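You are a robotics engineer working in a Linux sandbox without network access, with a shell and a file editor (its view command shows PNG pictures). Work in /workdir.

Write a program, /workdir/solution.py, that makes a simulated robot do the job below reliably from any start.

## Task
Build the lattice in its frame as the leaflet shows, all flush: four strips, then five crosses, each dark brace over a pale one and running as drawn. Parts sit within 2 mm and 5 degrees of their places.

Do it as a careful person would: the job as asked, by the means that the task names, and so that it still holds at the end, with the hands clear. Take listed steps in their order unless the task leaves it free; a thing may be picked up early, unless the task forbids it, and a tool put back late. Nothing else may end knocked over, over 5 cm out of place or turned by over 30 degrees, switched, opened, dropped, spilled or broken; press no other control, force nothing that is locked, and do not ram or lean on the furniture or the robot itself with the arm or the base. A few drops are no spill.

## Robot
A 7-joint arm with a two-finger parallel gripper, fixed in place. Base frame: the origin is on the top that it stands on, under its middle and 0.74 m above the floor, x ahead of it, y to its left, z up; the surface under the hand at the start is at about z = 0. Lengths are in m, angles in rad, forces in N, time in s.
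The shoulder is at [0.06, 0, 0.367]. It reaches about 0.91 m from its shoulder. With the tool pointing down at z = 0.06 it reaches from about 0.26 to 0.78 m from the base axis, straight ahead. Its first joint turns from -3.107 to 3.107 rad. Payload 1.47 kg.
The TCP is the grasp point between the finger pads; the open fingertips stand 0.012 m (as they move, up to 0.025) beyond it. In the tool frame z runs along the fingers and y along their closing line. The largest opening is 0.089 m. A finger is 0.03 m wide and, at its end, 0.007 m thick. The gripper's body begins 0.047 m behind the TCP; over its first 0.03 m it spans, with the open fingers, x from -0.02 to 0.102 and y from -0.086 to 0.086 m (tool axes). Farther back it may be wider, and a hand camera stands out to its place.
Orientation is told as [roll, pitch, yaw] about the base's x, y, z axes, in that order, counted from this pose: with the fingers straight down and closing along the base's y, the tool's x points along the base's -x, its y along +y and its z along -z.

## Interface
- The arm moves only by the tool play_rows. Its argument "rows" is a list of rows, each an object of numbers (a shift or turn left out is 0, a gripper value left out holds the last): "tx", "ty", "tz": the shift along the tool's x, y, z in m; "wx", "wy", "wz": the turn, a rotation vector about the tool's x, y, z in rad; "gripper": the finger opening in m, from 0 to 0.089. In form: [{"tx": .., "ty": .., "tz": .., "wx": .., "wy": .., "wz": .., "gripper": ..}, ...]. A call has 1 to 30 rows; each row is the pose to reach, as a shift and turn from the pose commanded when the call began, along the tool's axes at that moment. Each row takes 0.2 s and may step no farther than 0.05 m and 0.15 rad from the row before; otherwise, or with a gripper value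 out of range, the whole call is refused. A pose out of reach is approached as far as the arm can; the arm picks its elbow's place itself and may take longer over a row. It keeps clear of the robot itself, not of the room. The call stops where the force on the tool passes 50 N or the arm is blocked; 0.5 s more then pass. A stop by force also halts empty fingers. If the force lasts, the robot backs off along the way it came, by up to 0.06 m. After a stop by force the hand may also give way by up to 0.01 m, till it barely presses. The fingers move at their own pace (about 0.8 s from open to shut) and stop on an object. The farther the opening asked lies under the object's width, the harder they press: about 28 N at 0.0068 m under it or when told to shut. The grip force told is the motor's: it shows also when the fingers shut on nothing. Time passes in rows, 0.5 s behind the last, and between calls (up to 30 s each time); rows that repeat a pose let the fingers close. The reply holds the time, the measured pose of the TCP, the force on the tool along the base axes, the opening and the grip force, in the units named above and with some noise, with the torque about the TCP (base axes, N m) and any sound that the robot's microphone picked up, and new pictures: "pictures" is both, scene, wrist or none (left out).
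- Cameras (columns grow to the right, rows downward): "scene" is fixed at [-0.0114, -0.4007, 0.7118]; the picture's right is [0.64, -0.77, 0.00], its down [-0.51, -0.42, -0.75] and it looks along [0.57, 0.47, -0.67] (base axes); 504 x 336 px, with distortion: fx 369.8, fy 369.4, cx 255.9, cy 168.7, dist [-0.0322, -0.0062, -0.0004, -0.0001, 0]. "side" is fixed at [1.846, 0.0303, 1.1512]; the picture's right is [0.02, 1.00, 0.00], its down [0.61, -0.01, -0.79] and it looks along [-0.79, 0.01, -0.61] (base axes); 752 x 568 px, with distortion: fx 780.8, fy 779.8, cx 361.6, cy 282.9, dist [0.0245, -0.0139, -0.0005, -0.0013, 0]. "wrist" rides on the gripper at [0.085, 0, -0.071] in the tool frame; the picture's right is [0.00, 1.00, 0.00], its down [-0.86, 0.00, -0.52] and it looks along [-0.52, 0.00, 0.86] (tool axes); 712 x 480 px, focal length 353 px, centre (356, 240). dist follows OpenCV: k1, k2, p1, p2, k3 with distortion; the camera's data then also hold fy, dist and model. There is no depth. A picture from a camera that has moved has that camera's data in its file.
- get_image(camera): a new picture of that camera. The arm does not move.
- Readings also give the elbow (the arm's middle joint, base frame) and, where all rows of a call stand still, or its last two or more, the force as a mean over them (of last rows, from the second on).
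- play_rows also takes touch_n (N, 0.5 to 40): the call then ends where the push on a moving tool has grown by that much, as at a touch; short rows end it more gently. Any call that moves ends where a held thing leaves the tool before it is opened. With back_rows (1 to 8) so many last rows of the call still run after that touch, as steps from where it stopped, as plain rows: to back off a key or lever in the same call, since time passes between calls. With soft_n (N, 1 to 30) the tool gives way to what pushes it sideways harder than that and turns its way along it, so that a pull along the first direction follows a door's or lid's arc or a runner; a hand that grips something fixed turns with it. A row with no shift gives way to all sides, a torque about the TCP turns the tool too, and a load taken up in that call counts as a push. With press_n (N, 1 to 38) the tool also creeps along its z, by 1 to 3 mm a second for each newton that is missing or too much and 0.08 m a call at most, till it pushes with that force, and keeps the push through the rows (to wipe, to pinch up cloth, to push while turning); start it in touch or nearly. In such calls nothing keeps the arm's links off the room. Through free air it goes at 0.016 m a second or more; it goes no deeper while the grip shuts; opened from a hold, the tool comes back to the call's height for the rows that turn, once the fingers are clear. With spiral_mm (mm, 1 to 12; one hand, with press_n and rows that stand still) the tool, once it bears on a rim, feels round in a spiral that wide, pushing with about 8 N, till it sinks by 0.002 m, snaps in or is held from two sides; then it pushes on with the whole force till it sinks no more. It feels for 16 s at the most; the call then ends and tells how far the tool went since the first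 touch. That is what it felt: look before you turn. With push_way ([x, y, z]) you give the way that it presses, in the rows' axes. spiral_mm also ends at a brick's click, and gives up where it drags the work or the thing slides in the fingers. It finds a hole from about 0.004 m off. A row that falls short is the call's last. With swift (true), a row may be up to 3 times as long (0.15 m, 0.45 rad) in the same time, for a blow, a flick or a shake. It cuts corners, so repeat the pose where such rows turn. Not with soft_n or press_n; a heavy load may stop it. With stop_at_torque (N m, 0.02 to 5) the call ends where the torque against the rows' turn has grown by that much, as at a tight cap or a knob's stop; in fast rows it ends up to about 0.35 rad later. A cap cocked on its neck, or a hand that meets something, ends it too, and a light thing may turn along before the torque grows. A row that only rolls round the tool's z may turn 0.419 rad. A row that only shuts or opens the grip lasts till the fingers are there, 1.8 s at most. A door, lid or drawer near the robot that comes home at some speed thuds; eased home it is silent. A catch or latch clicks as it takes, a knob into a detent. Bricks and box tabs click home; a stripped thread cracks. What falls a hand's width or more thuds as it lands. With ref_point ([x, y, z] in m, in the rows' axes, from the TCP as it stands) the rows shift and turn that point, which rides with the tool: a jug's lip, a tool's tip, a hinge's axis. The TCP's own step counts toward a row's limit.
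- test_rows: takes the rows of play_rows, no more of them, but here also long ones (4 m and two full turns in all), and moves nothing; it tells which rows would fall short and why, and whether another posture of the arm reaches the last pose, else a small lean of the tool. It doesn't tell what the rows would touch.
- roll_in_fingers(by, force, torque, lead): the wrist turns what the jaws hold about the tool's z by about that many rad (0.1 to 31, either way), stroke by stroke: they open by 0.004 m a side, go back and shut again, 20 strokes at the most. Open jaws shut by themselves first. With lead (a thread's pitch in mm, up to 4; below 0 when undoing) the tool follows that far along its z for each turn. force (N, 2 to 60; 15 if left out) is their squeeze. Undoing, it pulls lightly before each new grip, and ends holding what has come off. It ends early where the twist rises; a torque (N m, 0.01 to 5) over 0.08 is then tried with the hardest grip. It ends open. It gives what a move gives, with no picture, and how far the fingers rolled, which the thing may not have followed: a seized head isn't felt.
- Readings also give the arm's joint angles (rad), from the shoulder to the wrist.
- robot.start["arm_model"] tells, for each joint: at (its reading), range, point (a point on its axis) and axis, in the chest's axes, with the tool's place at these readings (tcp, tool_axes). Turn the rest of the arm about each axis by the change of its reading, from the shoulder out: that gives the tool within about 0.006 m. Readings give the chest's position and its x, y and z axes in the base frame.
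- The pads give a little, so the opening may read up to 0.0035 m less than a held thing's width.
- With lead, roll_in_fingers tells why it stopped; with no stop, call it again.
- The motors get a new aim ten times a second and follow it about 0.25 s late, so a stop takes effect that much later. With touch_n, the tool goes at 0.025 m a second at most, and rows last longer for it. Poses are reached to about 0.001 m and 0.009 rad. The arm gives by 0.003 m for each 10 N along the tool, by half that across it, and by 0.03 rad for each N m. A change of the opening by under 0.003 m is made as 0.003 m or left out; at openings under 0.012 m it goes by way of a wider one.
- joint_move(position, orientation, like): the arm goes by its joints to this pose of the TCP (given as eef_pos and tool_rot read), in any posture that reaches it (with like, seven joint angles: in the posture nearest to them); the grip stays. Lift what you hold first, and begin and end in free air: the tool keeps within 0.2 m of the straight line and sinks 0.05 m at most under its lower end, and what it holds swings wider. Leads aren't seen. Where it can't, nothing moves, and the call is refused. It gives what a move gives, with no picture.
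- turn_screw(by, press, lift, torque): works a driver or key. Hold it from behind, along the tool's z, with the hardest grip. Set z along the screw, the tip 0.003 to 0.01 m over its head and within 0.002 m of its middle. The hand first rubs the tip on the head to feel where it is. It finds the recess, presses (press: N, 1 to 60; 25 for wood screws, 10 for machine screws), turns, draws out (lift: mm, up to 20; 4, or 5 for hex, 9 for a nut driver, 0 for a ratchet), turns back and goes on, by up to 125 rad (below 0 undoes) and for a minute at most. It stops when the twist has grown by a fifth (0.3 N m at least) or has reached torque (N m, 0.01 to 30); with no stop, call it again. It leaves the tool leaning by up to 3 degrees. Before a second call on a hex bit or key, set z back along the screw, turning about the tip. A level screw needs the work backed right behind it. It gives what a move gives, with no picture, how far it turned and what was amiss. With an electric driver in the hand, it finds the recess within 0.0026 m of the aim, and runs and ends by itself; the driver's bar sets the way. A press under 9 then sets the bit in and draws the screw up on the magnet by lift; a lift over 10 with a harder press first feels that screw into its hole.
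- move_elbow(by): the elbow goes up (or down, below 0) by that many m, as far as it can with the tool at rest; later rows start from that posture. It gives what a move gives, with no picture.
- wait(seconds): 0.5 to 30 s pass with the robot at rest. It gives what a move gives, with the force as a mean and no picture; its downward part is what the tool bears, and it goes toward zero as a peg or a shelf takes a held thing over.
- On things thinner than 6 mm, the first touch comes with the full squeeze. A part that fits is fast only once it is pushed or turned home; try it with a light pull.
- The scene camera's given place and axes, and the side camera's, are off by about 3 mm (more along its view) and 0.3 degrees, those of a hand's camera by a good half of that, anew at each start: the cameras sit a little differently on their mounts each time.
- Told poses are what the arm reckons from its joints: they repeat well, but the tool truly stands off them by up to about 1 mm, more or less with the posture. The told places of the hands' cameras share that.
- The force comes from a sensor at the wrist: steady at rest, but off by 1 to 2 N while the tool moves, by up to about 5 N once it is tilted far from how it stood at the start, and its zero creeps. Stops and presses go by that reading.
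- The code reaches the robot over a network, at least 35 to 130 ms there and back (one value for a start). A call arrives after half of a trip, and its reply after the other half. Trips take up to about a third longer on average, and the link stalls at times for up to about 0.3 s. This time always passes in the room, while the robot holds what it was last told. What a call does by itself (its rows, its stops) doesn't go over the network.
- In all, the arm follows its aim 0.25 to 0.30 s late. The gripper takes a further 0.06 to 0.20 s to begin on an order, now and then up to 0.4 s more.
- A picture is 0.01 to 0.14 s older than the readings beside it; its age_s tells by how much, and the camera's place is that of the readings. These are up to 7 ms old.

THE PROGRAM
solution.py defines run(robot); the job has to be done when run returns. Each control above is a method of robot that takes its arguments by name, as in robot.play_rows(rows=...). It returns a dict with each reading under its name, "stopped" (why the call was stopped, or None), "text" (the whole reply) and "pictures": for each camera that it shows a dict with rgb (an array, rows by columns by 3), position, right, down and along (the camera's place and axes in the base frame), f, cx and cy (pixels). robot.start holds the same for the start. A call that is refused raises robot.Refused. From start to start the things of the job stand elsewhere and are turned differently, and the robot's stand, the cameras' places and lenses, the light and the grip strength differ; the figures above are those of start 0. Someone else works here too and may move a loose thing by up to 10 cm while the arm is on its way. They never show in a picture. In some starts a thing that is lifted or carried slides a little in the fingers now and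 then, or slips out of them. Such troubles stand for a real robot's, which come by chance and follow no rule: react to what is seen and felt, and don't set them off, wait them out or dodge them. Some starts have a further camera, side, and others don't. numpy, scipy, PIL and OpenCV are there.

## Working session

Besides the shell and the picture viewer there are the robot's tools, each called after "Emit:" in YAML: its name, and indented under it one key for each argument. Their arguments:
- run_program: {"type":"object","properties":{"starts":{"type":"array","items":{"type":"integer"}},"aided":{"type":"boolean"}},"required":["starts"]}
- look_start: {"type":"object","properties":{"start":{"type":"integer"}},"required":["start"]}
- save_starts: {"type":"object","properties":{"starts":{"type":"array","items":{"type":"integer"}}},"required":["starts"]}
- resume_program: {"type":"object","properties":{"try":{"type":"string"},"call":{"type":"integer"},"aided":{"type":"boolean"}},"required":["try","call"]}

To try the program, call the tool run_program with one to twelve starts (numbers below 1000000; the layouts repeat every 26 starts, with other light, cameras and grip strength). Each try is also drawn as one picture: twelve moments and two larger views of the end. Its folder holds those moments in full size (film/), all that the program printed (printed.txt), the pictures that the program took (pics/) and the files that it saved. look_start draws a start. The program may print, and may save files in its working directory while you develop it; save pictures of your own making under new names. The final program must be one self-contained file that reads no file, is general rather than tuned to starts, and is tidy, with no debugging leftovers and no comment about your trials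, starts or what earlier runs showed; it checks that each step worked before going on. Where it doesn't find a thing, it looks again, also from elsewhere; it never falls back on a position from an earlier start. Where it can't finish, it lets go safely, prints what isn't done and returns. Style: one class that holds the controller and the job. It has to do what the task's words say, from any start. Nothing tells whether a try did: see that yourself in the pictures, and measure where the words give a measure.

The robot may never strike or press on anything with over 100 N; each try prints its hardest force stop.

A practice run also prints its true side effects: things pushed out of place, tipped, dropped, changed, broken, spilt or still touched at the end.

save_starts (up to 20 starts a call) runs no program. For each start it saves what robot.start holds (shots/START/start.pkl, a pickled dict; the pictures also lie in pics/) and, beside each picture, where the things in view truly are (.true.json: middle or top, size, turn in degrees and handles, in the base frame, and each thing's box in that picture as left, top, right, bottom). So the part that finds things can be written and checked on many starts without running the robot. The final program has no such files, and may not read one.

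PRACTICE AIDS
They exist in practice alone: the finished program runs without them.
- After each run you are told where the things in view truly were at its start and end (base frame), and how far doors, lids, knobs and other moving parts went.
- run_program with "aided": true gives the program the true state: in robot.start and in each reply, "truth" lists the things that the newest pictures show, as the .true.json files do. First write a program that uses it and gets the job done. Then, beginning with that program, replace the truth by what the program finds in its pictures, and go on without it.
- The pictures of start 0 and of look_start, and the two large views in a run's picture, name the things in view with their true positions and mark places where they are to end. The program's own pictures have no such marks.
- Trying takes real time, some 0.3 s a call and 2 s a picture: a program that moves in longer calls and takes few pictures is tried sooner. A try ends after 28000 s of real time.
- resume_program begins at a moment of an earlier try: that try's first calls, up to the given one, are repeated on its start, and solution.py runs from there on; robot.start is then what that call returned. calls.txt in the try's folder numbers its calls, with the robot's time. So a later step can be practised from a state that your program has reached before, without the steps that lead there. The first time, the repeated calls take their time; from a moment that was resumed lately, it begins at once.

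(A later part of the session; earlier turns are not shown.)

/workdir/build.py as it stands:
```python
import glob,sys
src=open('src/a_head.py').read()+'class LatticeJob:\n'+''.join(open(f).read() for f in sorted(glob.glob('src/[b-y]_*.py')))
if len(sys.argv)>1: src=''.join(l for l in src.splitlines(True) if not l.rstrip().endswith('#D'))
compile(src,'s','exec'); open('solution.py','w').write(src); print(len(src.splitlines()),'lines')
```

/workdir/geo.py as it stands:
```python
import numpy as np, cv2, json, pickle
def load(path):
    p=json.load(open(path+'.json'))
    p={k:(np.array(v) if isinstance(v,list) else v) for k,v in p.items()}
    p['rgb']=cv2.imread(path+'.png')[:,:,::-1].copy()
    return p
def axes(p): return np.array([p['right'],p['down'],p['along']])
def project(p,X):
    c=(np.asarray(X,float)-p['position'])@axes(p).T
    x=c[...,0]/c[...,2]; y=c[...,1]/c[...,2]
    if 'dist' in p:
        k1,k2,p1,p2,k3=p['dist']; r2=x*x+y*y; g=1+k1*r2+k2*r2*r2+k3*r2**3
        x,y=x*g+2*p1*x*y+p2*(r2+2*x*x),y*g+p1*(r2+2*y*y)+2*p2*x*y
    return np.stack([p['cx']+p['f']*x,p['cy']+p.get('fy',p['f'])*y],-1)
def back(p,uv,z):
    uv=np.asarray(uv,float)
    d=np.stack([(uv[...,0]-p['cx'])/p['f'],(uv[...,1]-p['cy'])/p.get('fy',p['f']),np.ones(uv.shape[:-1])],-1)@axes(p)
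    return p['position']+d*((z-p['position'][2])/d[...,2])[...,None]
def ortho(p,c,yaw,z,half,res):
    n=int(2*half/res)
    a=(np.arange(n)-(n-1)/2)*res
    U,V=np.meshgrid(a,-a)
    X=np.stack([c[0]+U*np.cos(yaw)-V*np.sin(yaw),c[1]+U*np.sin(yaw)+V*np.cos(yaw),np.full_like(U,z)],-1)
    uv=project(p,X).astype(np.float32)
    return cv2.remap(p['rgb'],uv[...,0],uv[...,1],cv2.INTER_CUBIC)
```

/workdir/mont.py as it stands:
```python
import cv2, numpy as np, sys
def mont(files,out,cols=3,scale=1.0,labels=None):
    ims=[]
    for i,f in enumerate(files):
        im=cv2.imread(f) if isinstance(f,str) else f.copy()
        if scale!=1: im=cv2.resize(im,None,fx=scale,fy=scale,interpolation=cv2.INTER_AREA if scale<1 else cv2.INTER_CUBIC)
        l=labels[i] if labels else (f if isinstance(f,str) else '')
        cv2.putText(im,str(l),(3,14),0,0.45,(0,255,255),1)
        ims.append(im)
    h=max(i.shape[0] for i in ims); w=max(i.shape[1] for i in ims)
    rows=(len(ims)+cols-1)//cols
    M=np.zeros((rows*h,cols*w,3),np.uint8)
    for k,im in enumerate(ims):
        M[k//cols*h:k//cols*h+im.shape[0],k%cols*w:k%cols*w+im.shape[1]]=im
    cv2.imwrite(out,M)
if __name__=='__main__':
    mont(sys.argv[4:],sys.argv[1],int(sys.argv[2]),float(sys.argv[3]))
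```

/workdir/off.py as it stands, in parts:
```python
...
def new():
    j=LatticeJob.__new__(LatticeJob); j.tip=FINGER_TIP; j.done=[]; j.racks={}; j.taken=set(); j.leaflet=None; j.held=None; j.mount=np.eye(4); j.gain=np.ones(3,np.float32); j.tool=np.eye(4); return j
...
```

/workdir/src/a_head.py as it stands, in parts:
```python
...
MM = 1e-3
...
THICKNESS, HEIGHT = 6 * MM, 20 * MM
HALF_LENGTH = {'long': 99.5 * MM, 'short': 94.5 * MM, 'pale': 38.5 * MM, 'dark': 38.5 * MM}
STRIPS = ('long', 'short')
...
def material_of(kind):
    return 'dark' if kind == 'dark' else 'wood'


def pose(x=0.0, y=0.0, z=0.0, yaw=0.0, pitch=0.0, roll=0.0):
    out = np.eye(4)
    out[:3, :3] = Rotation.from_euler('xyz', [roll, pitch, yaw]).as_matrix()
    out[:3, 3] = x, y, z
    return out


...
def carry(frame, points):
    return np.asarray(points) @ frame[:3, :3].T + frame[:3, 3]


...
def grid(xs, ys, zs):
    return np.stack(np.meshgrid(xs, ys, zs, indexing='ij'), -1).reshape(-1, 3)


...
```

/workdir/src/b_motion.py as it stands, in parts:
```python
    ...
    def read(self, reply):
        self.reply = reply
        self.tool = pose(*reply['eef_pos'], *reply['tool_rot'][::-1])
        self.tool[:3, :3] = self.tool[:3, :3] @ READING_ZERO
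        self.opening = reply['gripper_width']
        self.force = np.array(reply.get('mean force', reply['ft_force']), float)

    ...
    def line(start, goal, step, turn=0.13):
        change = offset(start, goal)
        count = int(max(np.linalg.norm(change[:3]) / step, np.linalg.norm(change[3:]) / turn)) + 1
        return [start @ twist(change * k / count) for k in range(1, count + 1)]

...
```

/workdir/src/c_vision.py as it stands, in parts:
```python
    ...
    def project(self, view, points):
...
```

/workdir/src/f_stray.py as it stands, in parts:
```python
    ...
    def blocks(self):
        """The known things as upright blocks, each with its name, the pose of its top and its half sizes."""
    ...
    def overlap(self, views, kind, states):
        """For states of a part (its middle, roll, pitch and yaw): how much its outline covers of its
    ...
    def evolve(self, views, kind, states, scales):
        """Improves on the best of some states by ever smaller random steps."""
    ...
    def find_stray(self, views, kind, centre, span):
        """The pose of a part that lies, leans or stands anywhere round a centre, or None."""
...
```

```bash
cd /workdir; cat src/f_stray.py
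```

```text
    # ------------------------------------------------------------------ finding a part that has gone astray

    def blocks(self):
        """The known things as upright blocks, each with its name, the pose of its top and its half sizes."""
        blocks = [('board', self.frame @ pose(z=BOARD_TOP - FRAME_TOP), (BOARD_HALF, BOARD_HALF))]
        for side in self.sides():
            blocks += [('rim', side @ pose(y=RIM_MIDDLE), (FRAME_OUTER, FRAME_OUTER - RIM_MIDDLE)),
                       ('cleat', side @ pose(y=FRAME_OUTER + CLEAT_HALF[1], z=CLEAT_TOP - FRAME_TOP), CLEAT_HALF)]
        parts = [(kind, self.frame @ place) for kind, place in self.done]
        for name, rack in self.racks.items():
            blocks.append(('rack', rack @ pose(z=RACK_TOP), RACK_HALF[name]))
            parts += [(p[0], rack @ pose(*p[1:], RACKED_TOP)) for p in RACK_PLACES[name] if p not in self.taken]
        return blocks + [(kind, top, (HALF_LENGTH[kind], THICKNESS / 2)) for kind, top in parts]

    def headroom(self, points, grow=MM):
        """How far points are above the known things, which are taken that much wider."""
        ground = np.zeros(points.shape[:-1])
        x, y = points[..., 0].copy(), points[..., 1].copy()
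        for _, top, (length, width) in self.blocks():
            if np.hypot(np.clip(top[0, 3], x.min(), x.max()) - top[0, 3],
                        np.clip(top[1, 3], y.min(), y.max()) - top[1, 3]) < length + width:
                dx, dy = x - top[0, 3], y - top[1, 3]
                inside = abs(dx * top[0, 0] + dy * top[1, 0]) < length + grow
                inside &= abs(dx * top[0, 1] + dy * top[1, 1]) < width + grow
                ground = np.maximum(ground, top[2, 3] * inside)
        return points[..., 2] - ground

    def mark_strays(self, views):
        """Maps in each view where it shows a part's material (1) and where not (-1), but for the known parts (0)."""
        for view, material in product(views, ('wood', 'dark')):
            unknown = view['free'].copy()
            for kind, top, (length, width) in self.blocks():
                if kind in HALF_LENGTH and material_of(kind) == material:
                    foot = (RACK_TOP if top[2, 3] < FRAME_TOP - MM else BOARD_TOP) - top[2, 3]
                    self.blank(view, unknown, carry(top, grid(np.array([-1, 1]) * (length + 2 * MM),
                                                             np.array([-1, 1]) * (width + MM), [0, foot])))
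            ridge = grid([-SHEET_HALF, SHEET_HALF], LEAFLET_TOP * np.tan(SHEET_LEAN), LEAFLET_TOP)
            sheet = carry(self.leaflet, np.vstack([ridge * [1, 0, 0], ridge]))
            camera = self.camera(view)
            ahead = (sheet - camera[:3, 3]) @ camera[:3, 2] - 0.03
            if ahead[:2].min() > 0:
                share = np.where(ahead[2:] < 0, ahead[:2] / np.maximum(ahead[:2] - ahead[2:], 1e-6), 1)[:, None]
                self.blank(view, unknown, np.vstack([sheet[:2], sheet[:2] + share * (sheet[2:] - sheet[:2])]))
            view['features']['stray ' + material] = cv2.GaussianBlur((2 * self.feature(view, material) - 1) * unknown, (0, 0), 1)

    @staticmethod
    def skin(kind):
        """Points spread evenly over a part's long faces and edges, from its middle, with their normals."""
        count = 520 if kind in STRIPS else 300
        x = ((np.arange(count) + 0.5) / count * 2 - 1) * (HALF_LENGTH[kind] - MM * (kind not in STRIPS))
        turn = np.arange(count) * (5 ** 0.5 - 1) / 2 % 1
        side, along = np.where(turn < 0.5, 1, -1), turn % 0.5 * 2 * (HEIGHT + THICKNESS)
        face = along < HEIGHT
        y = side * np.where(face, THICKNESS / 2, along - HEIGHT - THICKNESS / 2)
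        z = side * np.where(face, along - HEIGHT / 2, HEIGHT / 2)
        notch = (abs(x[:, None] - NOTCHES[kind]).min(1) < NOTCH_HALF) & ((z > 0) == (kind in NOTCHED_ON_TOP))
        return np.c_[x, y, z * ~notch, 0 * x, side * face, side * ~face][~(notch & face)]

    def overlap(self, views, kind, states):
        """For states of a part (its middle, roll, pitch and yaw): how much its outline covers of its
        material in the pictures, less what it covers of other things; and the share of the former."""
        skin = self.skin(kind)
        turns = Rotation.from_euler('xyz', states[:, 3:]).as_matrix().transpose(0, 2, 1)
        points, normals = skin[:, :3] @ turns + states[:, None, :3], skin[:, 3:] @ turns
        room = self.headroom(points, -1.5 * MM)
        net, whole = 0, 1e-9
        for view in views:
            rays = self.camera(view)[:3, 3] - points
            area = np.maximum((rays * normals).sum(-1), 0) / np.linalg.norm(rays, axis=-1) * (room > -1.5 * MM)
            values = self.pixels(view['features']['stray ' + material_of(kind)], self.project(view, points))
            net, whole = net + (area * values).mean(1), whole + (area * abs(values)).mean(1)
        sunk = np.maximum(-7 * MM - room, 0).mean(1)
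        return net / len(views) - 20 * sunk, 0.5 + 0.5 * net / whole

    def evolve(self, views, kind, states, scales):
        """Improves on the best of some states by ever smaller random steps."""
        half = HALF_LENGTH[kind]
        for scale in scales:
            states = states[np.argsort(-self.overlap(views, kind, states)[0])[:8]]
            steps = self.random.normal(size=(64, 6)) * (self.random.random((64, 6)) < 0.6) * scale
            children = np.repeat(states, 8, axis=0)
            heading = np.exp(1j * children[:, 5]) * (2 * steps[:, 0] + 1j * steps[:, 1])
            children += np.c_[heading.real, heading.imag, steps[:, 2:] / [1, HEIGHT / 3, half, half]]
            states = np.vstack([states, children])
        return states[self.overlap(views, kind, states)[0].argmax()]

    def find_stray(self, views, kind, centre, span):
        """The pose of a part that lies, leans or stands anywhere round a centre, or None."""
        half, material = HALF_LENGTH[kind], 'stray ' + material_of(kind)
        self.mark_strays(views)
        states = []
        for z in np.arange(3, 46, 7) * MM:
            axis = grid(np.linspace(-0.9, 0.9, 14) * half, 0, z)
            flanks = axis + np.outer((-1) ** np.arange(14), [0, 18 * MM, 0])
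            _, spot = self.search(views, [(material, axis, 1), (material, flanks, -0.3)], centre, span,
                                  np.arange(0, np.pi, 4 * MM / half), 3 * MM)
            states += [(*spot[:2, 3], z, roll, slope / half, yaw_of(spot))
                       for roll in np.arange(8) * np.pi / 4 for slope in (-0.01, 0, 0.01)]
        rough = self.evolve(views, kind, np.array(states), np.geomspace(5 * MM, MM, 12))
        states = np.array([self.evolve(views, kind, (rough + [0, 0, 0, roll, 0, 0])[None], np.geomspace(2.5 * MM, 0.3 * MM, 12))
                           for roll in np.arange(4) * np.pi / 2])
        scores, shares = self.overlap(views, kind, states)
        best = scores.argmax()
        before = self.overlap(self.first_views, kind, states)[0][best]
        self.found = states[best]  #D
        print('   stray', kind, states[best][:3] * 1e3, wrap(states[best][3:]) / DEG, 'scores', scores * 100, 'share %.2f before %.2f' % (shares[best], before * 100))  #D
        if scores[best] < 0.03 or shares[best] < 0.75 or before > 0.5 * scores[best]:
            return None
        return pose(*states[best, :3], *states[best, :2:-1]) @ pose(z=HEIGHT / 2)

    def refresh_racks(self, views, point):
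        """Finds the racks near a point again. Returns whether they were all seen."""
        seen = True
        for name, rack in self.racks.items():
            if np.linalg.norm(rack[:2, 3] - point[:2]) < 0.14:
                found = self.find_rack(views, name, rack[:2, 3], 0.12, yaw_of(rack) + np.arange(-45, 46, 3) * DEG)
                self.racks[name] = rack if found is None else found
                seen &= found is not None
        return seen

    def locate(self, kind):
        """Looks for the part in work, first where it last was and then all over the bench."""
        for attempt in range(5):
            centre = np.r_[self.stray[:2], RACK_TOP]
            views = self.look_round(centre, 0.2, 4)
            if not self.refresh_racks(views, centre):
                self.refresh_racks(self.look_round(centre, HIGH, 3), centre)
            self.keep(views, kind, centre)  #D
            part = self.find_stray(views, kind, centre, 0.15)
            if part is not None and np.linalg.norm(part[:2, 3] - centre[:2]) < 0.06:
                return part, views
            if part is None:
                part = self.find_stray(self.overview(0.1 * (attempt % 2)), kind, self.frame[:2, 3], 0.45)
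            if part is not None:
                self.stray = part[:3, 3]
        raise LookupError('it was not found')

    def keep(self, views, kind, centre):  #D
        import pickle  #D
        tr = [t for t in self.reply.get('truth', []) if t['name'].startswith(kind)]  #D
        for t in tr:  #D
            if not any(k == kind and np.linalg.norm(carry(top, [0, 0, -.01]) - t['centre']) < .006 for k, top, _ in self.blocks()): self.say('   truly', np.array(t['centre']) * 1e3, t['yaw'], t['tilt'], t['foot_top_z'])  #D
        pack = lambda vs: [dict(v, rgb=v['rgb'].astype(np.float16), features={k: f.astype(np.float16) for k, f in v['features'].items() if 'stray' in k and vs is not views}) for v in vs]  #D
        pickle.dump(dict(views=pack(views), kind=kind, centre=centre, truth=tr, state={k: getattr(self, k) for k in ('frame', 'racks', 'taken', 'done', 'mount', 'leaflet', 'tip', 'jaw')}), open('case%03d.pkl' % self.n, 'wb'))  #D
  #D
    # ------------------------------------------------------------------ bringing it back into shape

    def yard(self):
        """A free spot on the bench at the board's edge, beside a cleat, with y pointing away from the board."""
        def merit(spot):
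            tool = self.fingers_down(pose(y=YARD_GAP))
            free = self.headroom(carry(spot, grid(np.linspace(-0.11, 0.11, 30), np.linspace(5 * MM, 0.07, 10), 0))).min()
            reach = min(self.margin(self.either_way(spot, tool) @ tool), 0.03)
            return 10 * free + 10 * min(reach, 0) + reach + 0.1 * np.linalg.norm(spot[:2, 3] - self.leaflet[:2, 3])
        return max((side @ pose(x, BOARD_HALF, -FRAME_TOP) for side in self.sides() for x in (-0.06, 0.06)), key=merit)

    def finger_points(self, opening):
        """Points on the undersides of the two fingers, in the tool frame."""
        steps = np.array([(0, 0), (3.5, 0), (7, 0), (10.5, 15), (14, 15)]) * MM
        return np.vstack([grid(np.linspace(-FINGER_HALF, FINGER_HALF, 7), [-opening / 2 - out, opening / 2 + out],
                               self.tip_at(opening) - up) for out, up in steps])

    def loose_grips(self, kind, part):
        """Grips across a part, however it lies: tools, openings, finger points, depths of bite and costs."""
        middle = part @ pose(z=-HEIGHT / 2)
        ring = square((THICKNESS / 2, HEIGHT / 2), 5)[:, [2, 0, 1]]
        grips = []
        for along in np.linspace(-1, 1, 11 if kind in STRIPS else 5) * (HALF_LENGTH[kind] - 0.012):
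            piece = np.vstack([carry(middle, ring + [along + x, 0, 0]) for x in (-0.012, 0, 0.012)])
            for pitch, roll in product(np.array([0, -12, 12, -24, 24]) * DEG, np.array([0, -15, 15, -30, 30]) * DEG):
                spot = pose(*carry(middle, [along, 0, 0]), yaw_of(part), pitch, roll) @ pose(z=-5 * MM)
                _, y, z = carry(np.linalg.inv(spot), piece).T
                bite = min(z[side * y > (side * y).max() - 2.5 * MM].max() for side in (-1, 1))
                for gaps in ((5 * MM, 5 * MM), (1.5 * MM, 7.5 * MM), (7.5 * MM, 1.5 * MM)):
                    low, high = y.min() - gaps[0], y.max() + gaps[1]
                    tool = spot @ pose(y=(low + high) / 2) @ HAND_DOWN @ pose(z=-self.tip_at(high - low))
                    cost = 0.015 * abs(along) + 6 * MM * abs(pitch) + 4 * MM * abs(roll) + 0.3 * abs(gaps[0] - 5 * MM)
                    grips.append((tool, high - low, carry(tool, self.finger_points(high - low)), bite, cost))
        return tuple(map(np.array, zip(*grips)))

    def best_grip(self, grips, shift=np.zeros(3)):
        """The best of these grips that has room and is in reach if the part is shifted so: tool, opening and bite."""
        tools, openings, fingers, bites, costs = grips
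        lifts = np.maximum(0.5 * MM - self.headroom(fingers + shift, 1.5 * MM).min(1), 0)
        bites = bites - lifts
        for k in np.argsort(costs - np.minimum(bites, 8 * MM)):
            if bites[k] > 4 * MM:
                tool = pose(*shift) @ tools[k] @ pose(z=-lifts[k])
                if self.ease(self.either_way(tool, np.eye(4))) > 0.5:
                    return tool, openings[k], bites[k]
        return None

    def yard_place(self, held):
        """How to put a part down in the yard from this grip: standing, or lying with its upper edge outward."""
        grip, middle = np.linalg.inv(held), self.yard() @ pose(y=YARD_GAP)
        places = [middle @ pose(z=THICKNESS / 2, roll=-np.pi / 2) @ pose(yaw=yaw) for yaw in (0, np.pi)]
        places += [middle @ pose(z=HEIGHT / 2, yaw=yaw, roll=roll) for yaw in (0, np.pi) for roll in (0, np.pi)]
        upright = max(-(place @ pose(z=HEIGHT / 2) @ grip)[2, 2] for place in places)
        tools = [place @ pose(z=HEIGHT / 2) @ grip for place in places]
        return max((tool for tool in tools if -tool[2, 2] > upright - 0.01), key=self.ease)

    def set_down(self):
        """Puts the held part down in the yard, by feel."""
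        tool = self.yard_place(self.held)
        self.say('SET DOWN ease %.2f' % self.ease(tool))  #D
        self.travel(pose(z=0.035) @ tool)
        self.move(pose(z=-5 * MM) @ tool, 3 * MM, touch_n=5)
        self.release()

    def take_anyhow(self, kind, part, tool, opening, bite):
        """Takes a part in a grip across it. Returns whether the fingers got down round it."""
        tool = max((tool, tool @ pose(yaw=np.pi)), key=lambda t: min(self.ease(t), self.ease(self.yard_place(about(t, part)))))
        self.say('ANYHOW', offset(part, tool)[:3] * 1e3, 'lean %.0f' % np.degrees(np.arccos(min(1, -tool[2, 2]))), 'opening %.1f bite %.1f' % (opening * 1e3, bite * 1e3))  #D
        self.travel(tool @ pose(z=-0.035), opening)
        self.move(tool @ pose(z=0.5 * MM), 2.5 * MM, touch_n=3)
        if offset(tool, self.tool)[2] < 3 * MM - bite:
            self.move(tool @ pose(z=-0.03), 0.01)
            return False
        self.set_grip(0.0)
        self.say('   width %.1f short by %.1f' % (self.opening * 1e3, -offset(tool, self.tool)[2] * 1e3))  #D
        if self.opening < 3 * MM:
            self.release()
            return False
        self.kind, self.by_ends, self.held = kind, False, about(tool, part)
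        self.lift()
        return True

    def drag(self, kind, part, grips):
        """Presses on a part that the fingers can't get round and slides it to where they can."""
        middle, half = part @ pose(z=-HEIGHT / 2), HALF_LENGTH[kind]
        body = carry(middle, self.skin(kind)[:, :3])
        pushes = []
        for along, pitch, roll in product((0, -0.4 * half, 0.4 * half), *[np.array([0, -12, 12, -24, 24]) * DEG] * 2):
            spot = carry(middle, [along, 0, 0])
            top = body[np.linalg.norm(body - spot, axis=1) < 0.018, 2].max()
            tool = self.fingers_down(pose(*spot[:2], top, yaw_of(part), pitch, roll))
            tool = self.either_way(pose(z=top - carry(tool, self.finger_points(0))[:, 2].min()) @ tool, np.eye(4))
            pushes.append((min(self.ease(tool), 1) - 0.01 * (abs(pitch) + abs(roll) + abs(along) / half), tool))
        tool = max(pushes, key=lambda push: push[0])[1]
        moving = np.vstack([body, carry(tool, self.finger_points(0))])
        options = []
        for turn in yaw_of(part) + np.arange(12) * np.pi / 6:
            way = np.array([np.cos(turn), np.sin(turn), 0])
            for length in np.arange(12, 100, 12) * MM:
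                path = moving + np.linspace(0.25, 1, 4)[:, None, None] * length * way
                snag = np.mean((self.headroom(path, 0) < -3 * MM).any(0) & (self.headroom(moving, 0) > -3 * MM))
                if snag > 0.02:
                    break
                free = all(self.best_grip(grips, share * length * way) is not None for share in (0.6, 1))
                inward = (self.frame[:3, 3] - part[:3, 3]) @ way
                options.append((free - length * (4 * free - 1) * 2 + 0.3 * inward - 5 * snag + 0.05 * self.random.random(), length * way))
                if free:
                    break
        if not options:
            raise RuntimeError('it is wedged in')
        shift = max(options, key=lambda option: option[0])[1]
        self.say('DRAG', shift * 1e3, 'merit %.2f' % max(o[0] for o in options))  #D
        self.travel(pose(z=0.025) @ tool, 0.0)
        self.move(pose(z=-6 * MM) @ tool, 2.5 * MM, touch_n=3)
        self.follow([self.aim] * 3 + self.line(self.aim, pose(*shift) @ self.aim, 3 * MM), press_n=4,
                    push_way=(-self.aim[2, :3]).tolist())
        self.aim = self.tool
        self.stray = part[:3, 3] + shift
        self.rise(self.aim[2, 3] + 0.03)

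    def sidelong(self, spot):
        """For work with the shut fingers at a spot in the yard: the tool's pose at a y and a z from there."""
        tool = self.fingers_down(self.either_way(spot, self.fingers_down(np.eye(4))))
        return lambda y, z: pose(*carry(spot, [0, y, z]) - spot[:3, 3]) @ tool

    def tip_over(self, spot, y):
        """Lays a part that stands upside down in the yard on its face, toward the board."""
        at = self.sidelong(spot)
        self.say('TIP OVER')  #D
        self.travel(at(y + 0.016, 0.035), 0.0)
        self.move(at(y + 0.016, 0.015), 3 * MM, touch_n=4)
        self.move(at(y, 0.015), 2 * MM, touch_n=4)
        self.rise(0.06)

    def roll_up(self, spot, y):
        """Stands up a part that lies in the yard: the fingers push it to the board's edge, roll it up
        that edge and draw it clear."""
        at = self.sidelong(spot)

        def push(start):
            """Pushes toward the board. Returns where that ends."""
            self.move(at(start, 0.025), 0.01)
            self.trim()
            self.move(at(start, MM), 3 * MM, touch_n=4)
            self.move(at(0, MM), 2 * MM, touch_n=5)
            return offset(spot, self.tool)[1] - offset(spot, at(0, 0))[1]

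        self.travel(at(y + 0.024, 0.035), 0.0)
        wall = push(y + 0.024) - HEIGHT
        self.say('ROLL UP wall %.1f' % (wall * 1e3))  #D
        if not 2 * MM < wall < 11 * MM:
            self.move(at(wall + 0.026, 0.03), 5 * MM)
            raise RuntimeError('it does not lie at the edge of the board')
        angles = np.linspace(4, 84, 19) * DEG
        radii = HEIGHT - 1.7 * MM + 1.3 * MM * np.sin(np.minimum(2 * angles, np.pi / 2))
        arc = [at(wall + radius * np.cos(angle), radius * np.sin(angle)) for angle, radius in zip(angles, radii)]
        self.play(arc + arc[-1:] * 2)
        self.move(at(wall + 2 * MM, 0.026), 3 * MM)
        width = push(wall + 0.018) - wall
        self.say('   width %.1f' % (width * 1e3))  #D
        self.move(at(wall + width + 4 * MM, MM), 2 * MM)
        self.move(at(wall + width + 4 * MM, 0.03), 0.01)
        if abs(width - THICKNESS) < 2 * MM:
            self.move(at(THICKNESS / 2, 0.03), 0.01, PINCH_OPEN)
            self.trim()
            if self.move(at(THICKNESS / 2, BOARD_TOP + 1.5 * MM), 3 * MM, touch_n=4):
                self.set_grip(0.0)
                self.move(at(YARD_GAP, BOARD_TOP + 2 * MM), 3 * MM, touch_n=10)
            self.release()

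    def standing_pose(self, views, kind, part):
        """The exact pose of a part if it stands level and the right way up, else None."""
        if part[2, 2] < np.cos(22 * DEG):
            return None
        guess = pose(*part[:3, 3], yaw_of(part), np.arcsin(-part[2, 0]))
        half = HALF_LENGTH[kind]
        top, share = self.fit(views, self.part_edges(kind), guess, [2 * MM, 1.5 * MM, 2 * MM, 0, 2 * MM / half, MM / half],
                              (4, 3, 2, 2), dark=kind == 'dark')
        self.say('   standing share %.2f' % share, top[:3, 3] * 1e3, 'ends %.1f' % (top[2, 0] * half * 1e3))  #D
        return pose(*top[:3, 3], yaw_of(top)) if share > 0.55 and abs(top[2, 0]) * half < 1.2 * MM else None

    def recover(self, kind, goal, via_yard):
        """One step toward holding the stray part in a grip for setting it in."""
        part, views = self.locate(kind)
        self.stray = part[:3, 3]
        yard = self.yard()
        there = about(yard, part @ pose(z=-HEIGHT / 2))
        x, y, _ = there[:3, 3]
        in_yard = abs(x) < 0.02 and 0 < y < 0.055 and abs(there[0, 0]) > np.cos(15 * DEG) and abs(there[2, 0]) < 0.1
        standing = self.standing_pose(views, kind, part) if in_yard or not via_yard else None
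        if standing is not None and self.choose_grip(kind, standing, goal) is not None:
            self.grasp(kind, standing, goal)
        elif in_yard and there[1, 2] > 0.7:
            self.roll_up(yard @ pose(x), y)
        elif in_yard and there[2, 2] < -0.9 and y > 0.023:
            self.tip_over(yard @ pose(x), y)
        else:
            grips = self.loose_grips(kind, part)
            grip = self.best_grip(grips)
            if grip is not None and self.take_anyhow(kind, part, *grip):
                self.set_down()
            else:
                self.drag(kind, part, grips)
```

```bash
cd /workdir; python3 build.py; cat exp.py; cat x/base7.py; cat off.py
```

```text
1324 lines
import sys,subprocess
subprocess.run(['python3','build.py'])
s=open('solution.py').read().replace('LatticeJob(robot).run()','Exp(robot).run()')+'\n\n'+open(sys.argv[1]).read()
compile(s,'s','exec'); open('solution.py','w').write(s)
class Base(LatticeJob):
    def T(self,tag,kind='long'):
        self.look()
        t=min([t for t in self.reply['truth'] if t['name'].startswith(kind)],key=lambda t:np.linalg.norm(np.array(t['centre'])-self.tool[:3,3]))
        self.say(tag,t['centre'],t['yaw'],t['tilt'],t['foot_top_z'],'yard',carry(np.linalg.inv(self.Y),t['centre'])*1e3,'tip',carry(np.linalg.inv(self.Y)@self.tool,[0,0,self.tip])*1e3,'w',self.opening,'F',self.force@self.Y[:3,:3])
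        return t
    def setup(self):
        self.frame=pose(.52728,.06724,.032,44.894*DEG); self.mount=twist(np.array([0.27,-0.43,2.07,1.68,-0.55,0.71])*1e-3)
        self.leaflet=pose(.32,.23,0,46.5*DEG)@pose(y=-.0965); self.tip=.0243
        self.Y=self.frame@pose(yaw=np.pi,z=-.032)@pose(x=.06,y=.13)
        self.G=HAND_DOWN@pose(z=-self.tip)
import glob,sys,time,json,os
import numpy as np, cv2
from geo import load
from mont import mont
np.set_printoptions(precision=2,suppress=True,linewidth=200)
src=open('src/a_head.py').read()+'class LatticeJob:\n'+''.join(open(f).read() for f in sorted(glob.glob('src/[b-y]_*.py')))
exec(compile(src,'job','exec'))
CAM=np.eye(4); a=np.arctan2(.5165,.8562); CAM[:3,:3]=np.array([[0,1,0],[-np.cos(a),0,-np.sin(a)],[-np.sin(a),0,np.cos(a)]]).T; CAM[:3,3]=.085,0,-.071
def new():
    j=LatticeJob.__new__(LatticeJob); j.tip=FINGER_TIP; j.done=[]; j.racks={}; j.taken=set(); j.leaflet=None; j.held=None; j.mount=np.eye(4); j.gain=np.ones(3,np.float32); j.tool=np.eye(4); return j
def view(j,f,w=.0888):
    p=load(f[:-4] if f.endswith('png') else f)
    if 'wrist' in f:
        C=np.eye(4); C[:3,:3]=np.array([p['right'],p['down'],p['along']]).T; C[:3,3]=p['position']; j.tool=C@np.linalg.inv(CAM); return j.make_view(p,w)
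    return j.make_view(p)
def truth(s):
    th={}
    for f in glob.glob(f'shots/{s}/pics/*.true.json'):
        for t in json.load(open(f))['things']: th[(t['name'],tuple(t['centre']))]=t
    return list(th.values())
def draw(j,k=1):
    views,tr,gaps,x=j.dbg; out=[]; i=0
    for v,(p,hit,n,_) in zip(views,tr):
        im=np.clip(v['rgb'][:,:,::-1],0,255).astype(np.uint8).copy(); im[v['free']==0]=im[v['free']==0]//2+np.uint8([60,0,0])
        im=cv2.resize(im,None,fx=k,fy=k,interpolation=cv2.INTER_CUBIC)
        for h in hit:
            cv2.circle(im,tuple(np.round((h+.5)*k-.5).astype(int)),1,(255,0,0) if abs(gaps[i])<.8 else (0,0,255),-1); i+=1
        out.append(im)
    return out
```

Emit:
run_program:
  starts: [0,7,4]
  aided: true

```text
start 0: the program ran to its end; ended at 742 s after 385 calls; force stops 0; side effects: none; picture: runs/017_start0/film.png
truly, at the start (base frame, m): long lattice strip middle [0.407, -0.097, 0.018], turned 104.0 degrees; long lattice strip middle [0.374, -0.105, 0.018], turned 104.0 degrees; short lattice strip middle [0.341, -0.113, 0.018], turned 104.0 degrees; short lattice strip middle [0.308, -0.122, 0.018], turned 104.0 degrees; pale brace middle [0.653, 0.234, 0.018], turned 124.0 degrees; pale brace middle [0.681, 0.253, 0.018], turned 124.0 degrees; pale brace middle [0.709, 0.272, 0.018], turned 124.0 degrees; pale brace middle [0.737, 0.291, 0.018], turned 124.0 degrees; pale brace middle [0.766, 0.311, 0.018], turned 124.0 degrees; dark brace middle [0.591, 0.325, 0.018], turned 124.0 degrees; dark brace middle [0.619, 0.344, 0.018], turned 124.0 degrees; dark brace middle [0.647, 0.363, 0.018], turned 124.0 degrees; dark brace middle [0.676, 0.382, 0.018], turned 124.0 degrees; dark brace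 middle [0.704, 0.402, 0.018], turned 124.0 degrees; leaflet middle [0.303, 0.364, 0.133], turned 30.0 degrees; brace rack middle [0.678, 0.318, 0.007], turned 34.0 degrees
truly, at the end (base frame, m): long lattice strip middle [0.47, 0.124, 0.022], turned -135.0 degrees; long lattice strip middle [0.513, 0.081, 0.022], turned -135.0 degrees; short lattice strip middle [0.514, 0.124, 0.022], turned 135.0 degrees; short lattice strip middle [0.47, 0.081, 0.022], turned 135.0 degrees; pale brace middle [0.491, 0.015, 0.022], turned -90.0 degrees; pale brace middle [0.404, 0.103, 0.022], turned 180.0 degrees; pale brace middle [0.492, 0.103, 0.022], turned 180.0 degrees; pale brace middle [0.578, 0.103, 0.022], turned -180.0 degrees; pale brace middle [0.492, 0.19, 0.022], turned 90.0 degrees; dark brace middle [0.491, 0.015, 0.022], turned -180.0 degrees; dark brace middle [0.404, 0.102, 0.022], turned -90.0 degrees; dark brace middle [0.492, 0.103, 0.022], turned -90.0 degrees; dark brace middle [0.579, 0.103, 0.022], turned 90.0 degrees; dark brace middle [0.492, 0.19, 0.022], turned -180.0 degrees; strip rack middle [0.357, -0.11, 0.007], turned 14.0 degrees; brace rack middle [0.677, 0.317, 0.007], turned 34.0 degrees
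Done 14

start 7: the program crashed; ended at 157 s after 80 calls; force stops 0; side effects: none; picture: runs/017_start7/film.png
truly, at the start (base frame, m): long lattice strip middle [0.357, -0.038, 0.018], turned 167.0 degrees; long lattice strip middle [0.349, -0.071, 0.018], turned 167.0 degrees; short lattice strip middle [0.341, -0.104, 0.018], turned 167.0 degrees; short lattice strip middle [0.333, -0.137, 0.018], turned 167.0 degrees; pale brace middle [0.712, 0.182, 0.018], turned 150.0 degrees; pale brace middle [0.729, 0.211, 0.018], turned 150.0 degrees; pale brace middle [0.746, 0.241, 0.018], turned 150.0 degrees; pale brace middle [0.763, 0.27, 0.018], turned 150.0 degrees; pale brace middle [0.781, 0.299, 0.018], turned 150.0 degrees; dark brace middle [0.617, 0.237, 0.018], turned 150.0 degrees; dark brace middle [0.634, 0.267, 0.018], turned 150.0 degrees; dark brace middle [0.651, 0.296, 0.018], turned 150.0 degrees; dark brace middle [0.669, 0.325, 0.018], turned 150.0 degrees; dark brace middle [0.686, 0.355, 0.018], turned 150.0 degrees; leaflet middle [0.316, 0.224, 0.133], turned 46.0 degrees; brace rack middle [0.699, 0.268, 0.007], turned 60.0 degrees
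truly, at the end (base frame, m): long lattice strip middle [0.505, 0.089, 0.022], turned -135.0 degrees; long lattice strip middle [0.679, -0.002, 0.01], turned -135.0 degrees; short lattice strip middle [0.341, -0.104, 0.018], turned 167.0 degrees; short lattice strip middle [0.333, -0.137, 0.018], turned 167.0 degrees; pale brace middle [0.712, 0.182, 0.018], turned 150.0 degrees; pale brace middle [0.729, 0.211, 0.018], turned 150.0 degrees; pale brace middle [0.746, 0.241, 0.018], turned 150.0 degrees; pale brace middle [0.763, 0.27, 0.018], turned 150.0 degrees; pale brace middle [0.781, 0.299, 0.018], turned 150.0 degrees; dark brace middle [0.617, 0.237, 0.018], turned 150.0 degrees; dark brace middle [0.634, 0.267, 0.018], turned 150.0 degrees; dark brace middle [0.651, 0.296, 0.018], turned 150.0 degrees; dark brace middle [0.669, 0.325, 0.018], turned 150.0 degrees; dark brace middle [0.686, 0.355, 0.018], turned 150.0 degrees; brace rack middle [0.699, 0.268, 0.007], turned 60.0 degrees; strip rack middle [0.345, -0.088, 0.007], turned 77.0 degrees
Traceback (most recent call last):
  File "solution.py", line 1323, in run
    LatticeJob(robot).run()
    ~~~~~~~~~~~~~~~~~~~~~^^
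  File "solution.py", line 1312, in run
    if not self.build(kind, place):
           ~~~~~~~~~~^^^^^^^^^^^^^
  File "solution.py", line 1289, in build
    self.recover(kind, self.frame @ place, failures % 3 == 2)
    ~~~~~~~~~~~~^^^^^^^^^^^^^^^^^^^^^^^^^^^^^^^^^^^^^^^^^^^^^
  File "solution.py", line 1247, in recover
    part, views = self.locate(kind)
                  ~~~~~~~~~~~^^^^^^
  File "solution.py", line 1047, in locate
    part = self.find_stray(views, kind, centre, 0.15)
  File "solution.py", line 1018, in find_stray
    states = np.array([self.evolve(views, kind, (rough + [0, 0, 0, roll, 0, 0])[None], np.geomspace(2.5 * MM, 0.3 * MM, 12))
                       ~~~~~~~~~~~^^^^^^^^^^^^^^^^^^^^^^^^^^^^^^^^^^^^^^^^^^^^^^^^^^^^^^^^^^^^^^^^^^^^^^^^^^^^^^^^^^^^^^^^^^
  File "solution.py", line 1000, in evolve
    heading = np.exp(1j * children[:, 5]) * (2 * steps[:, 0] + 1j * steps[:, 1])
              ~~~~~~~~~~~~~~~~~~~~~~~~~~~~^~~~~~~~~~~~~~~~~~~~~~~~~~~~~~~~~~~~~~
ValueError: operands could not be broadcast together with shapes (8,) (64,)

start 4: the program crashed; ended at 86 s after 42 calls; force stops 0; side effects: none; picture: runs/017_start4/film.png
truly, at the start (base frame, m): long lattice strip middle [0.682, -0.11, 0.018], turned -139.0 degrees; long lattice strip middle [0.704, -0.136, 0.018], turned -139.0 degrees; short lattice strip middle [0.726, -0.162, 0.018], turned -139.0 degrees; short lattice strip middle [0.748, -0.188, 0.018], turned -139.0 degrees; pale brace middle [0.452, 0.286, 0.018], turned -141.0 degrees; pale brace middle [0.431, 0.312, 0.018], turned -141.0 degrees; pale brace middle [0.409, 0.338, 0.018], turned -141.0 degrees; pale brace middle [0.388, 0.365, 0.018], turned -141.0 degrees; pale brace middle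 [0.366, 0.391, 0.018], turned -141.0 degrees; dark brace middle [0.367, 0.216, 0.018], turned -141.0 degrees; dark brace middle [0.345, 0.242, 0.018], turned -141.0 degrees; dark brace middle [0.324, 0.269, 0.018], turned -141.0 degrees; dark brace middle [0.302, 0.295, 0.018], turned -141.0 degrees; dark brace middle [0.281, 0.321, 0.018], turned -141.0 degrees; brace rack middle [0.367, 0.304, 0.007], turned 129.0 degrees
truly, at the end (base frame, m): long lattice strip middle [0.508, -0.009, 0.035], turned 150.0 degrees; long lattice strip middle [0.704, -0.136, 0.018], turned -139.0 degrees; short lattice strip middle [0.726, -0.162, 0.018], turned -139.0 degrees; short lattice strip middle [0.748, -0.188, 0.018], turned -139.0 degrees; pale brace middle [0.452, 0.286, 0.018], turned -141.0 degrees; pale brace middle [0.431, 0.312, 0.018], turned -141.0 degrees; pale brace middle [0.409, 0.338, 0.018], turned -141.0 degrees; pale brace middle [0.388, 0.365, 0.018], turned -141.0 degrees; pale brace middle [0.366, 0.391, 0.018], turned -141.0 degrees; dark brace middle [0.367, 0.216, 0.018], turned -141.0 degrees; dark brace middle [0.345, 0.242, 0.018], turned -141.0 degrees; dark brace middle [0.324, 0.269, 0.018], turned -141.0 degrees; dark brace middle [0.302, 0.295, 0.018], turned -141.0 degrees; dark brace middle [0.281, 0.321, 0.018], turned -141.0 degrees; leaflet middle [0.347, -0.23, 0.133], turned 117.0 degrees; brace rack middle [0.367, 0.304, 0.007], turned 129.0 degrees
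Traceback (most recent call last):
  File "solution.py", line 1323, in run
    LatticeJob(robot).run()
    ~~~~~~~~~~~~~~~~~~~~~^^
  File "solution.py", line 1312, in run
    if not self.build(kind, place):
           ~~~~~~~~~~^^^^^^^^^^^^^
  File "solution.py", line 1289, in build
    self.recover(kind, self.frame @ place, failures % 3 == 2)
    ~~~~~~~~~~~~^^^^^^^^^^^^^^^^^^^^^^^^^^^^^^^^^^^^^^^^^^^^^
  File "solution.py", line 1247, in recover
    part, views = self.locate(kind)
                  ~~~~~~~~~~~^^^^^^
  File "solution.py", line 1047, in locate
    part = self.find_stray(views, kind, centre, 0.15)
  File "solution.py", line 1018, in find_stray
    states = np.array([self.evolve(views, kind, (rough + [0, 0, 0, roll, 0, 0])[None], np.geomspace(2.5 * MM, 0.3 * MM, 12))
                       ~~~~~~~~~~~^^^^^^^^^^^^^^^^^^^^^^^^^^^^^^^^^^^^^^^^^^^^^^^^^^^^^^^^^^^^^^^^^^^^^^^^^^^^^^^^^^^^^^^^^^
  File "solution.py", line 1000, in evolve
    heading = np.exp(1j * children[:, 5]) * (2 * steps[:, 0] + 1j * steps[:, 1])
              ~~~~~~~~~~~~~~~~~~~~~~~~~~~~^~~~~~~~~~~~~~~~~~~~~~~~~~~~~~~~~~~~~~
ValueError: operands could not be broadcast together with shapes (8,) (64,)
```

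```bash
cd /workdir; python3 - <<'E'
s=open('src/f_stray.py').read()
s=s.replace("children = np.repeat(states, 8, axis=0)","children = states[np.arange(64) % len(states)]")
open('src/f_stray.py','w').write(s)
E
tail -12 runs/017_start7/log.txt; tail -6 runs/017_start4/log.txt; ls runs/017_start7 runs/017_start4 | head -60; python3 - <<'E'
import pickle,glob
for f in glob.glob('/workdir/runs/017*/case*.pkl'):
    c=pickle.load(open(f,'rb')); print(f,c['truth'][:1])
E
```

```text
[53 106s] GRASP long faces lean 0 q7 -0.0 margin 0.081
[55 109s] part long score 1.26 share 0.96 fit [ 0.27  1.12 -0.04  0.67] grow 0.36
[58 115s] grip 0.0061 20.1 err [ 0.82  0.1   0.16  2.    2.   -3.79]
[62 121s] frame share 0.92 [ 0.21  0.13  0.11 -1.98  0.89  0.38]
[62 121s]    TRUE [-0.95  0.23 -2.59] 2 [0.081, 0.107]
[62 121s] held share 0.91 [ 1.    0.19 -0.12  0.   -2.13  0.52] grow 0.22 w 0.0061
[65 127s]    settled 1 [0.22 0.02] [ 0.26  0.09 -0.07]
[66 129s]    [-1.95 -3.  ] [-1.48 -0.2  -2.77] [-0.4   3.77] F [0.53 0.16 2.07]
Trouble with a long strip: it stands on the rim.
[68 133s] SET DOWN ease 1.00
[70 138s] stop stopped in row 14: the force on the tool changed by as much  [-0.2  0.4  0.7] [690.9   9.8  36.1] []
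[80 157s]    truly [679.  -2.  10.] -135.0 0 [0.0, 0.02]
[25 52s] GRASP long faces lean 0 q7 -0.9 margin 0.063
[27 55s] part long score 1.25 share 0.98 fit [-0.22  0.63  0.14  1.07] grow 0.18
[30 61s] grip 0.006 26.8 err [-0.34  0.4   0.04 -0.   -3.   -2.66]
[33 68s] stop stopped in row 14: the held thing left the tool; the command [-0.3 -0.2  0. ] [486.9  -1.4 120.4] []
Trouble with a long strip: it slipped out of the fingers.
[42 86s]    truly [508.  -9.  35.] 150.0 8 [0.012, 0.058]
runs/017_start4:
calls.txt
case042.pkl
d027_part.jpg
film
film.png
log.txt
pics
printed.txt
solution.py

runs/017_start7:
calls.txt
case080.pkl
d027_part.jpg
d034_held.jpg
d055_part.jpg
d062_held.jpg
film
film.png
log.txt
pics
printed.txt
solution.py
/workdir/runs/017_start7/case080.pkl [{'name': 'long lattice strip', 'centre': [0.505, 0.089, 0.022], 'size': [0.199, 0.006, 0.02], 'yaw': -135.0, 'tilt': 0, 'foot_top_z': [0.012, 0.032]}]
/workdir/runs/017_start4/case042.pkl [{'name': 'long lattice strip', 'centre': [0.508, -0.009, 0.035], 'size': [0.199, 0.006, 0.02], 'yaw': 150.0, 'tilt': 8, 'foot_top_z': [0.012, 0.058]}]
```

```bash
cd /workdir; cat > oc.py <<'E'
"""offline: stray cases"""
from off import *
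import pickle
def case(f):
    c=pickle.load(open(f,'rb')); j=new(); j.random=np.random.default_rng(0)
    for k,v in c['state'].items(): setattr(j,k,v)
    j.views=[dict(v,rgb=v['rgb'].astype(np.float32),features={}) for v in c['views']]
    j.first_views=[]
    j.kind=c['kind']; j.c=c
    j.true=[t for t in c['truth'] if not any(k == j.kind and np.linalg.norm(carry(top, [0, 0, -.01]) - t['centre']) < .006 for k, top, _ in j.blocks())]
    j.reply={'time_s':0}; j.n=0
    return j
def paint(j,state,out,k=2,R=130):
    ims=[]
    P=pose(*state[:3],*state[:2:-1]); h=HALF_LENGTH[j.kind]
    for v in j.views:
        im=np.clip(v['rgb'][:,:,::-1],0,255).astype(np.uint8)
        ft=v['features']['stray '+material_of(j.kind)]; ft=cv2.cvtColor(((ft+1)*127).astype(np.uint8),cv2.COLOR_GRAY2BGR)
        row=[]
        for im in (im,ft):
            im=cv2.resize(im,None,fx=k,fy=k,interpolation=cv2.INTER_CUBIC)
            C=grid([-h,h],[-.003,.003],[-.01,.01]); q=(j.project(v,carry(P,C))+.5)*k-.5
            if im is not ft:
              for a in range(8):
                for b in range(a):
                    if (C[a]!=C[b]).sum()==1: cv2.line(im,tuple(np.round(q[a]*16).astype(int)),tuple(np.round(q[b]*16).astype(int)),(0,0,255) if C[a][2]>0 and C[b][2]>0 else (255,0,0),1,cv2.LINE_AA,4)
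            cx,cy=np.round(q.mean(0)).astype(int); im=cv2.copyMakeBorder(im,R*k,R*k,R*k,R*k,cv2.BORDER_CONSTANT)
            cx=np.clip(cx,0,712*k); cy=np.clip(cy,0,480*k)
            row.append(im[cy:cy+2*R*k,cx:cx+2*R*k])
        ims.append(np.vstack(row))
    cv2.imwrite(out,np.hstack(ims))
if __name__=='__main__':
    for i,f in enumerate(sys.argv[1:]):
        j=case(f); j.first_views=[dict(v) for v in j.views[:1]]
        j.first_views[0]['features']={'stray wood':-np.ones((480,712),np.float32),'stray dark':-np.ones((480,712),np.float32)}
        t0=time.time(); p=j.find_stray(j.views,j.kind,j.c['centre'],.15)
        print(f,'%.1fs'%(time.time()-t0),p is not None,[(np.array(t['centre'])*1e3,t['yaw'],t['tilt'],t['foot_top_z']) for t in j.true])
        paint(j,j.found,'v/case%d.png'%i,*((2,110) if j.kind in STRIPS else (4,55)))
E
python3 oc.py runs/017*/case*.pkl
```

```text
   stray long [507.36  -9.34  34.95] [  2.54   7.55 150.3 ] scores [15.77 15.38 15.4  15.75] share 0.98 before -27.56
runs/017_start4/case042.pkl 0.8s True [(array([508.,  -9.,  35.]), 150.0, 8, [0.012, 0.058])]
   stray long [679.15  -1.86  10.35] [-1.41 -0.1  44.89] scores [19.23 19.24 18.93 19.22] share 1.00 before -26.10
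runs/017_start7/case080.pkl 0.7s True [(array([679.,  -2.,  10.]), -135.0, 0, [0.0, 0.02])]
```

View /workdir/v/case0.png

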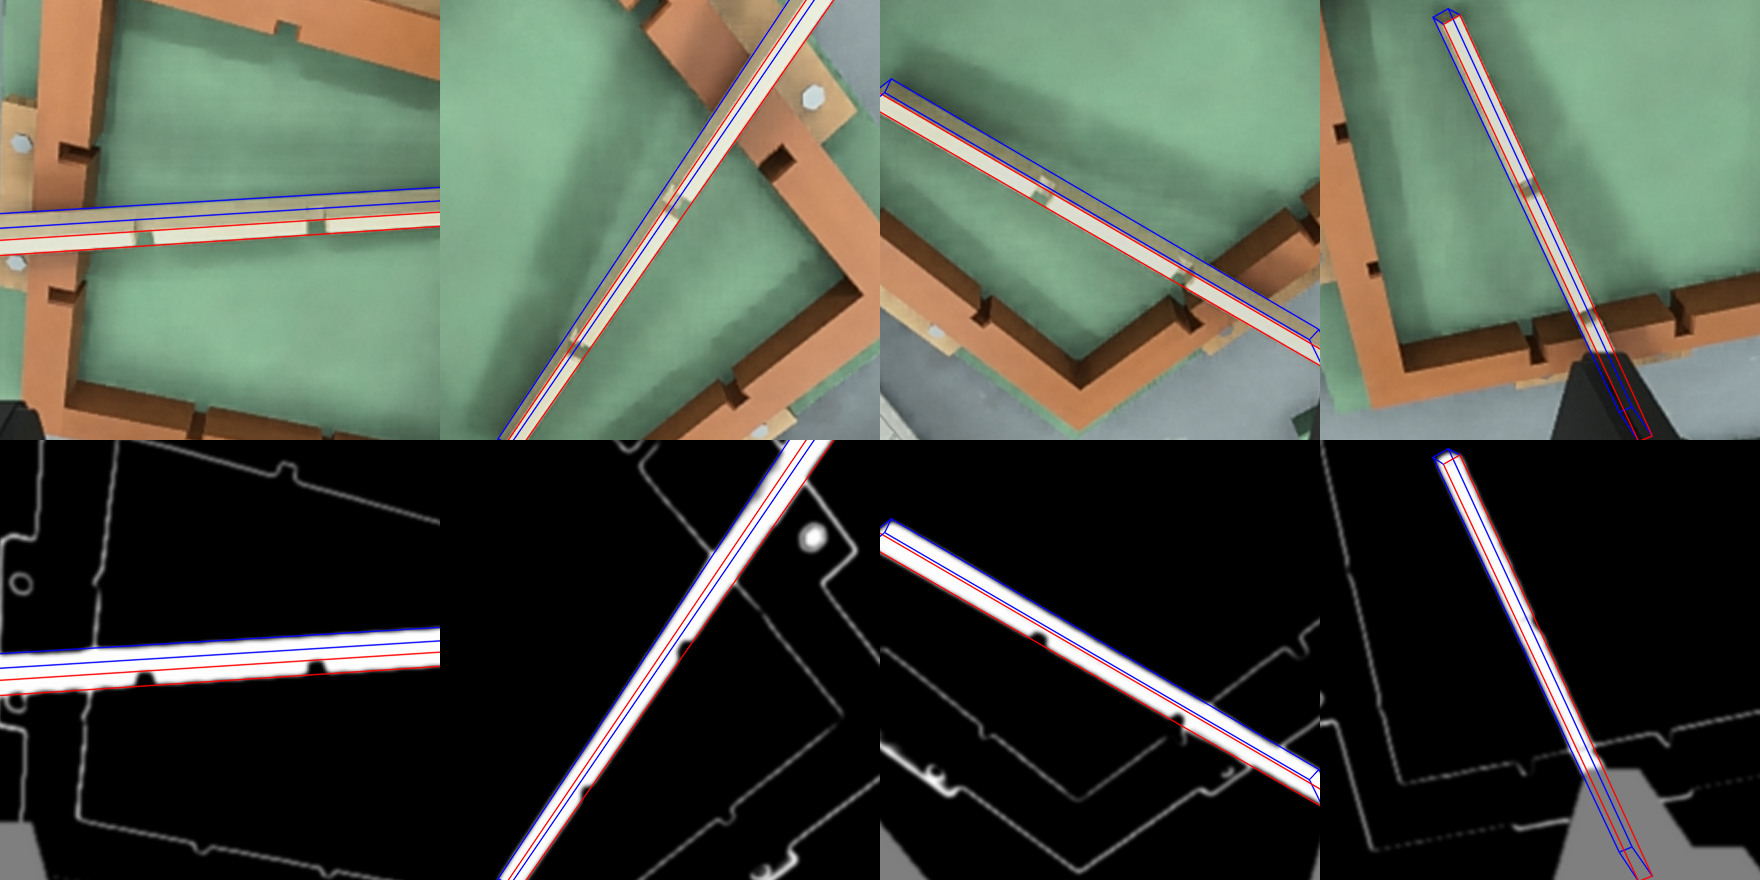

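```bash
cd /workdir; python3 - <<'E'
s=open('src/f_stray.py').read()
old=s[s.index("        count = 520 if kind in STRIPS else 300"):s.index("        face = along < HEIGHT")]
new='''        count = 260 if kind in STRIPS else 150
        index, side = np.repeat(np.arange(count), 2), np.tile([1, -1], count)
        x = ((index + 0.5) / count * 2 - 1) * (HALF_LENGTH[kind] - MM * (kind not in STRIPS))
        along = index * (5 ** 0.5 - 1) / 2 % 1 * (HEIGHT + THICKNESS)
'''
s=s.replace(old,new)
old=s[s.index("        states = np.array([self.evolve(views, kind, (rough"):s.index("        scores, shares = self.overlap(views, kind, states)")]
new='''        states = np.array([self.evolve(views, kind, rough[None] + [0, 0, 0, roll, 0, 0], np.geomspace(2.5 * MM, 0.2 * MM, 18))
                           for roll in (0, np.pi / 2)])
        states = np.vstack([states, states + [0, 0, 0, np.pi, 0, 0]])
'''
s=s.replace(old,new)
open('src/f_stray.py','w').write(s)
E
python3 oc.py runs/017*/case*.pkl; python3 build.py
```

```text
   stray long [508.08  -9.66  35.52] [  2.88   7.33 150.35] scores [15.77 15.77 15.43 15.42] share 0.99 before -27.60
runs/017_start4/case042.pkl 0.6s True [(array([508.,  -9.,  35.]), 150.0, 8, [0.012, 0.058])]
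   stray long [679.36  -1.64  10.44] [-1.52  0.1  44.84] scores [19.18 18.95 18.96 19.13] share 1.00 before -25.88
runs/017_start7/case080.pkl 0.6s True [(array([679.,  -2.,  10.]), -135.0, 0, [0.0, 0.02])]
1325 lines
```

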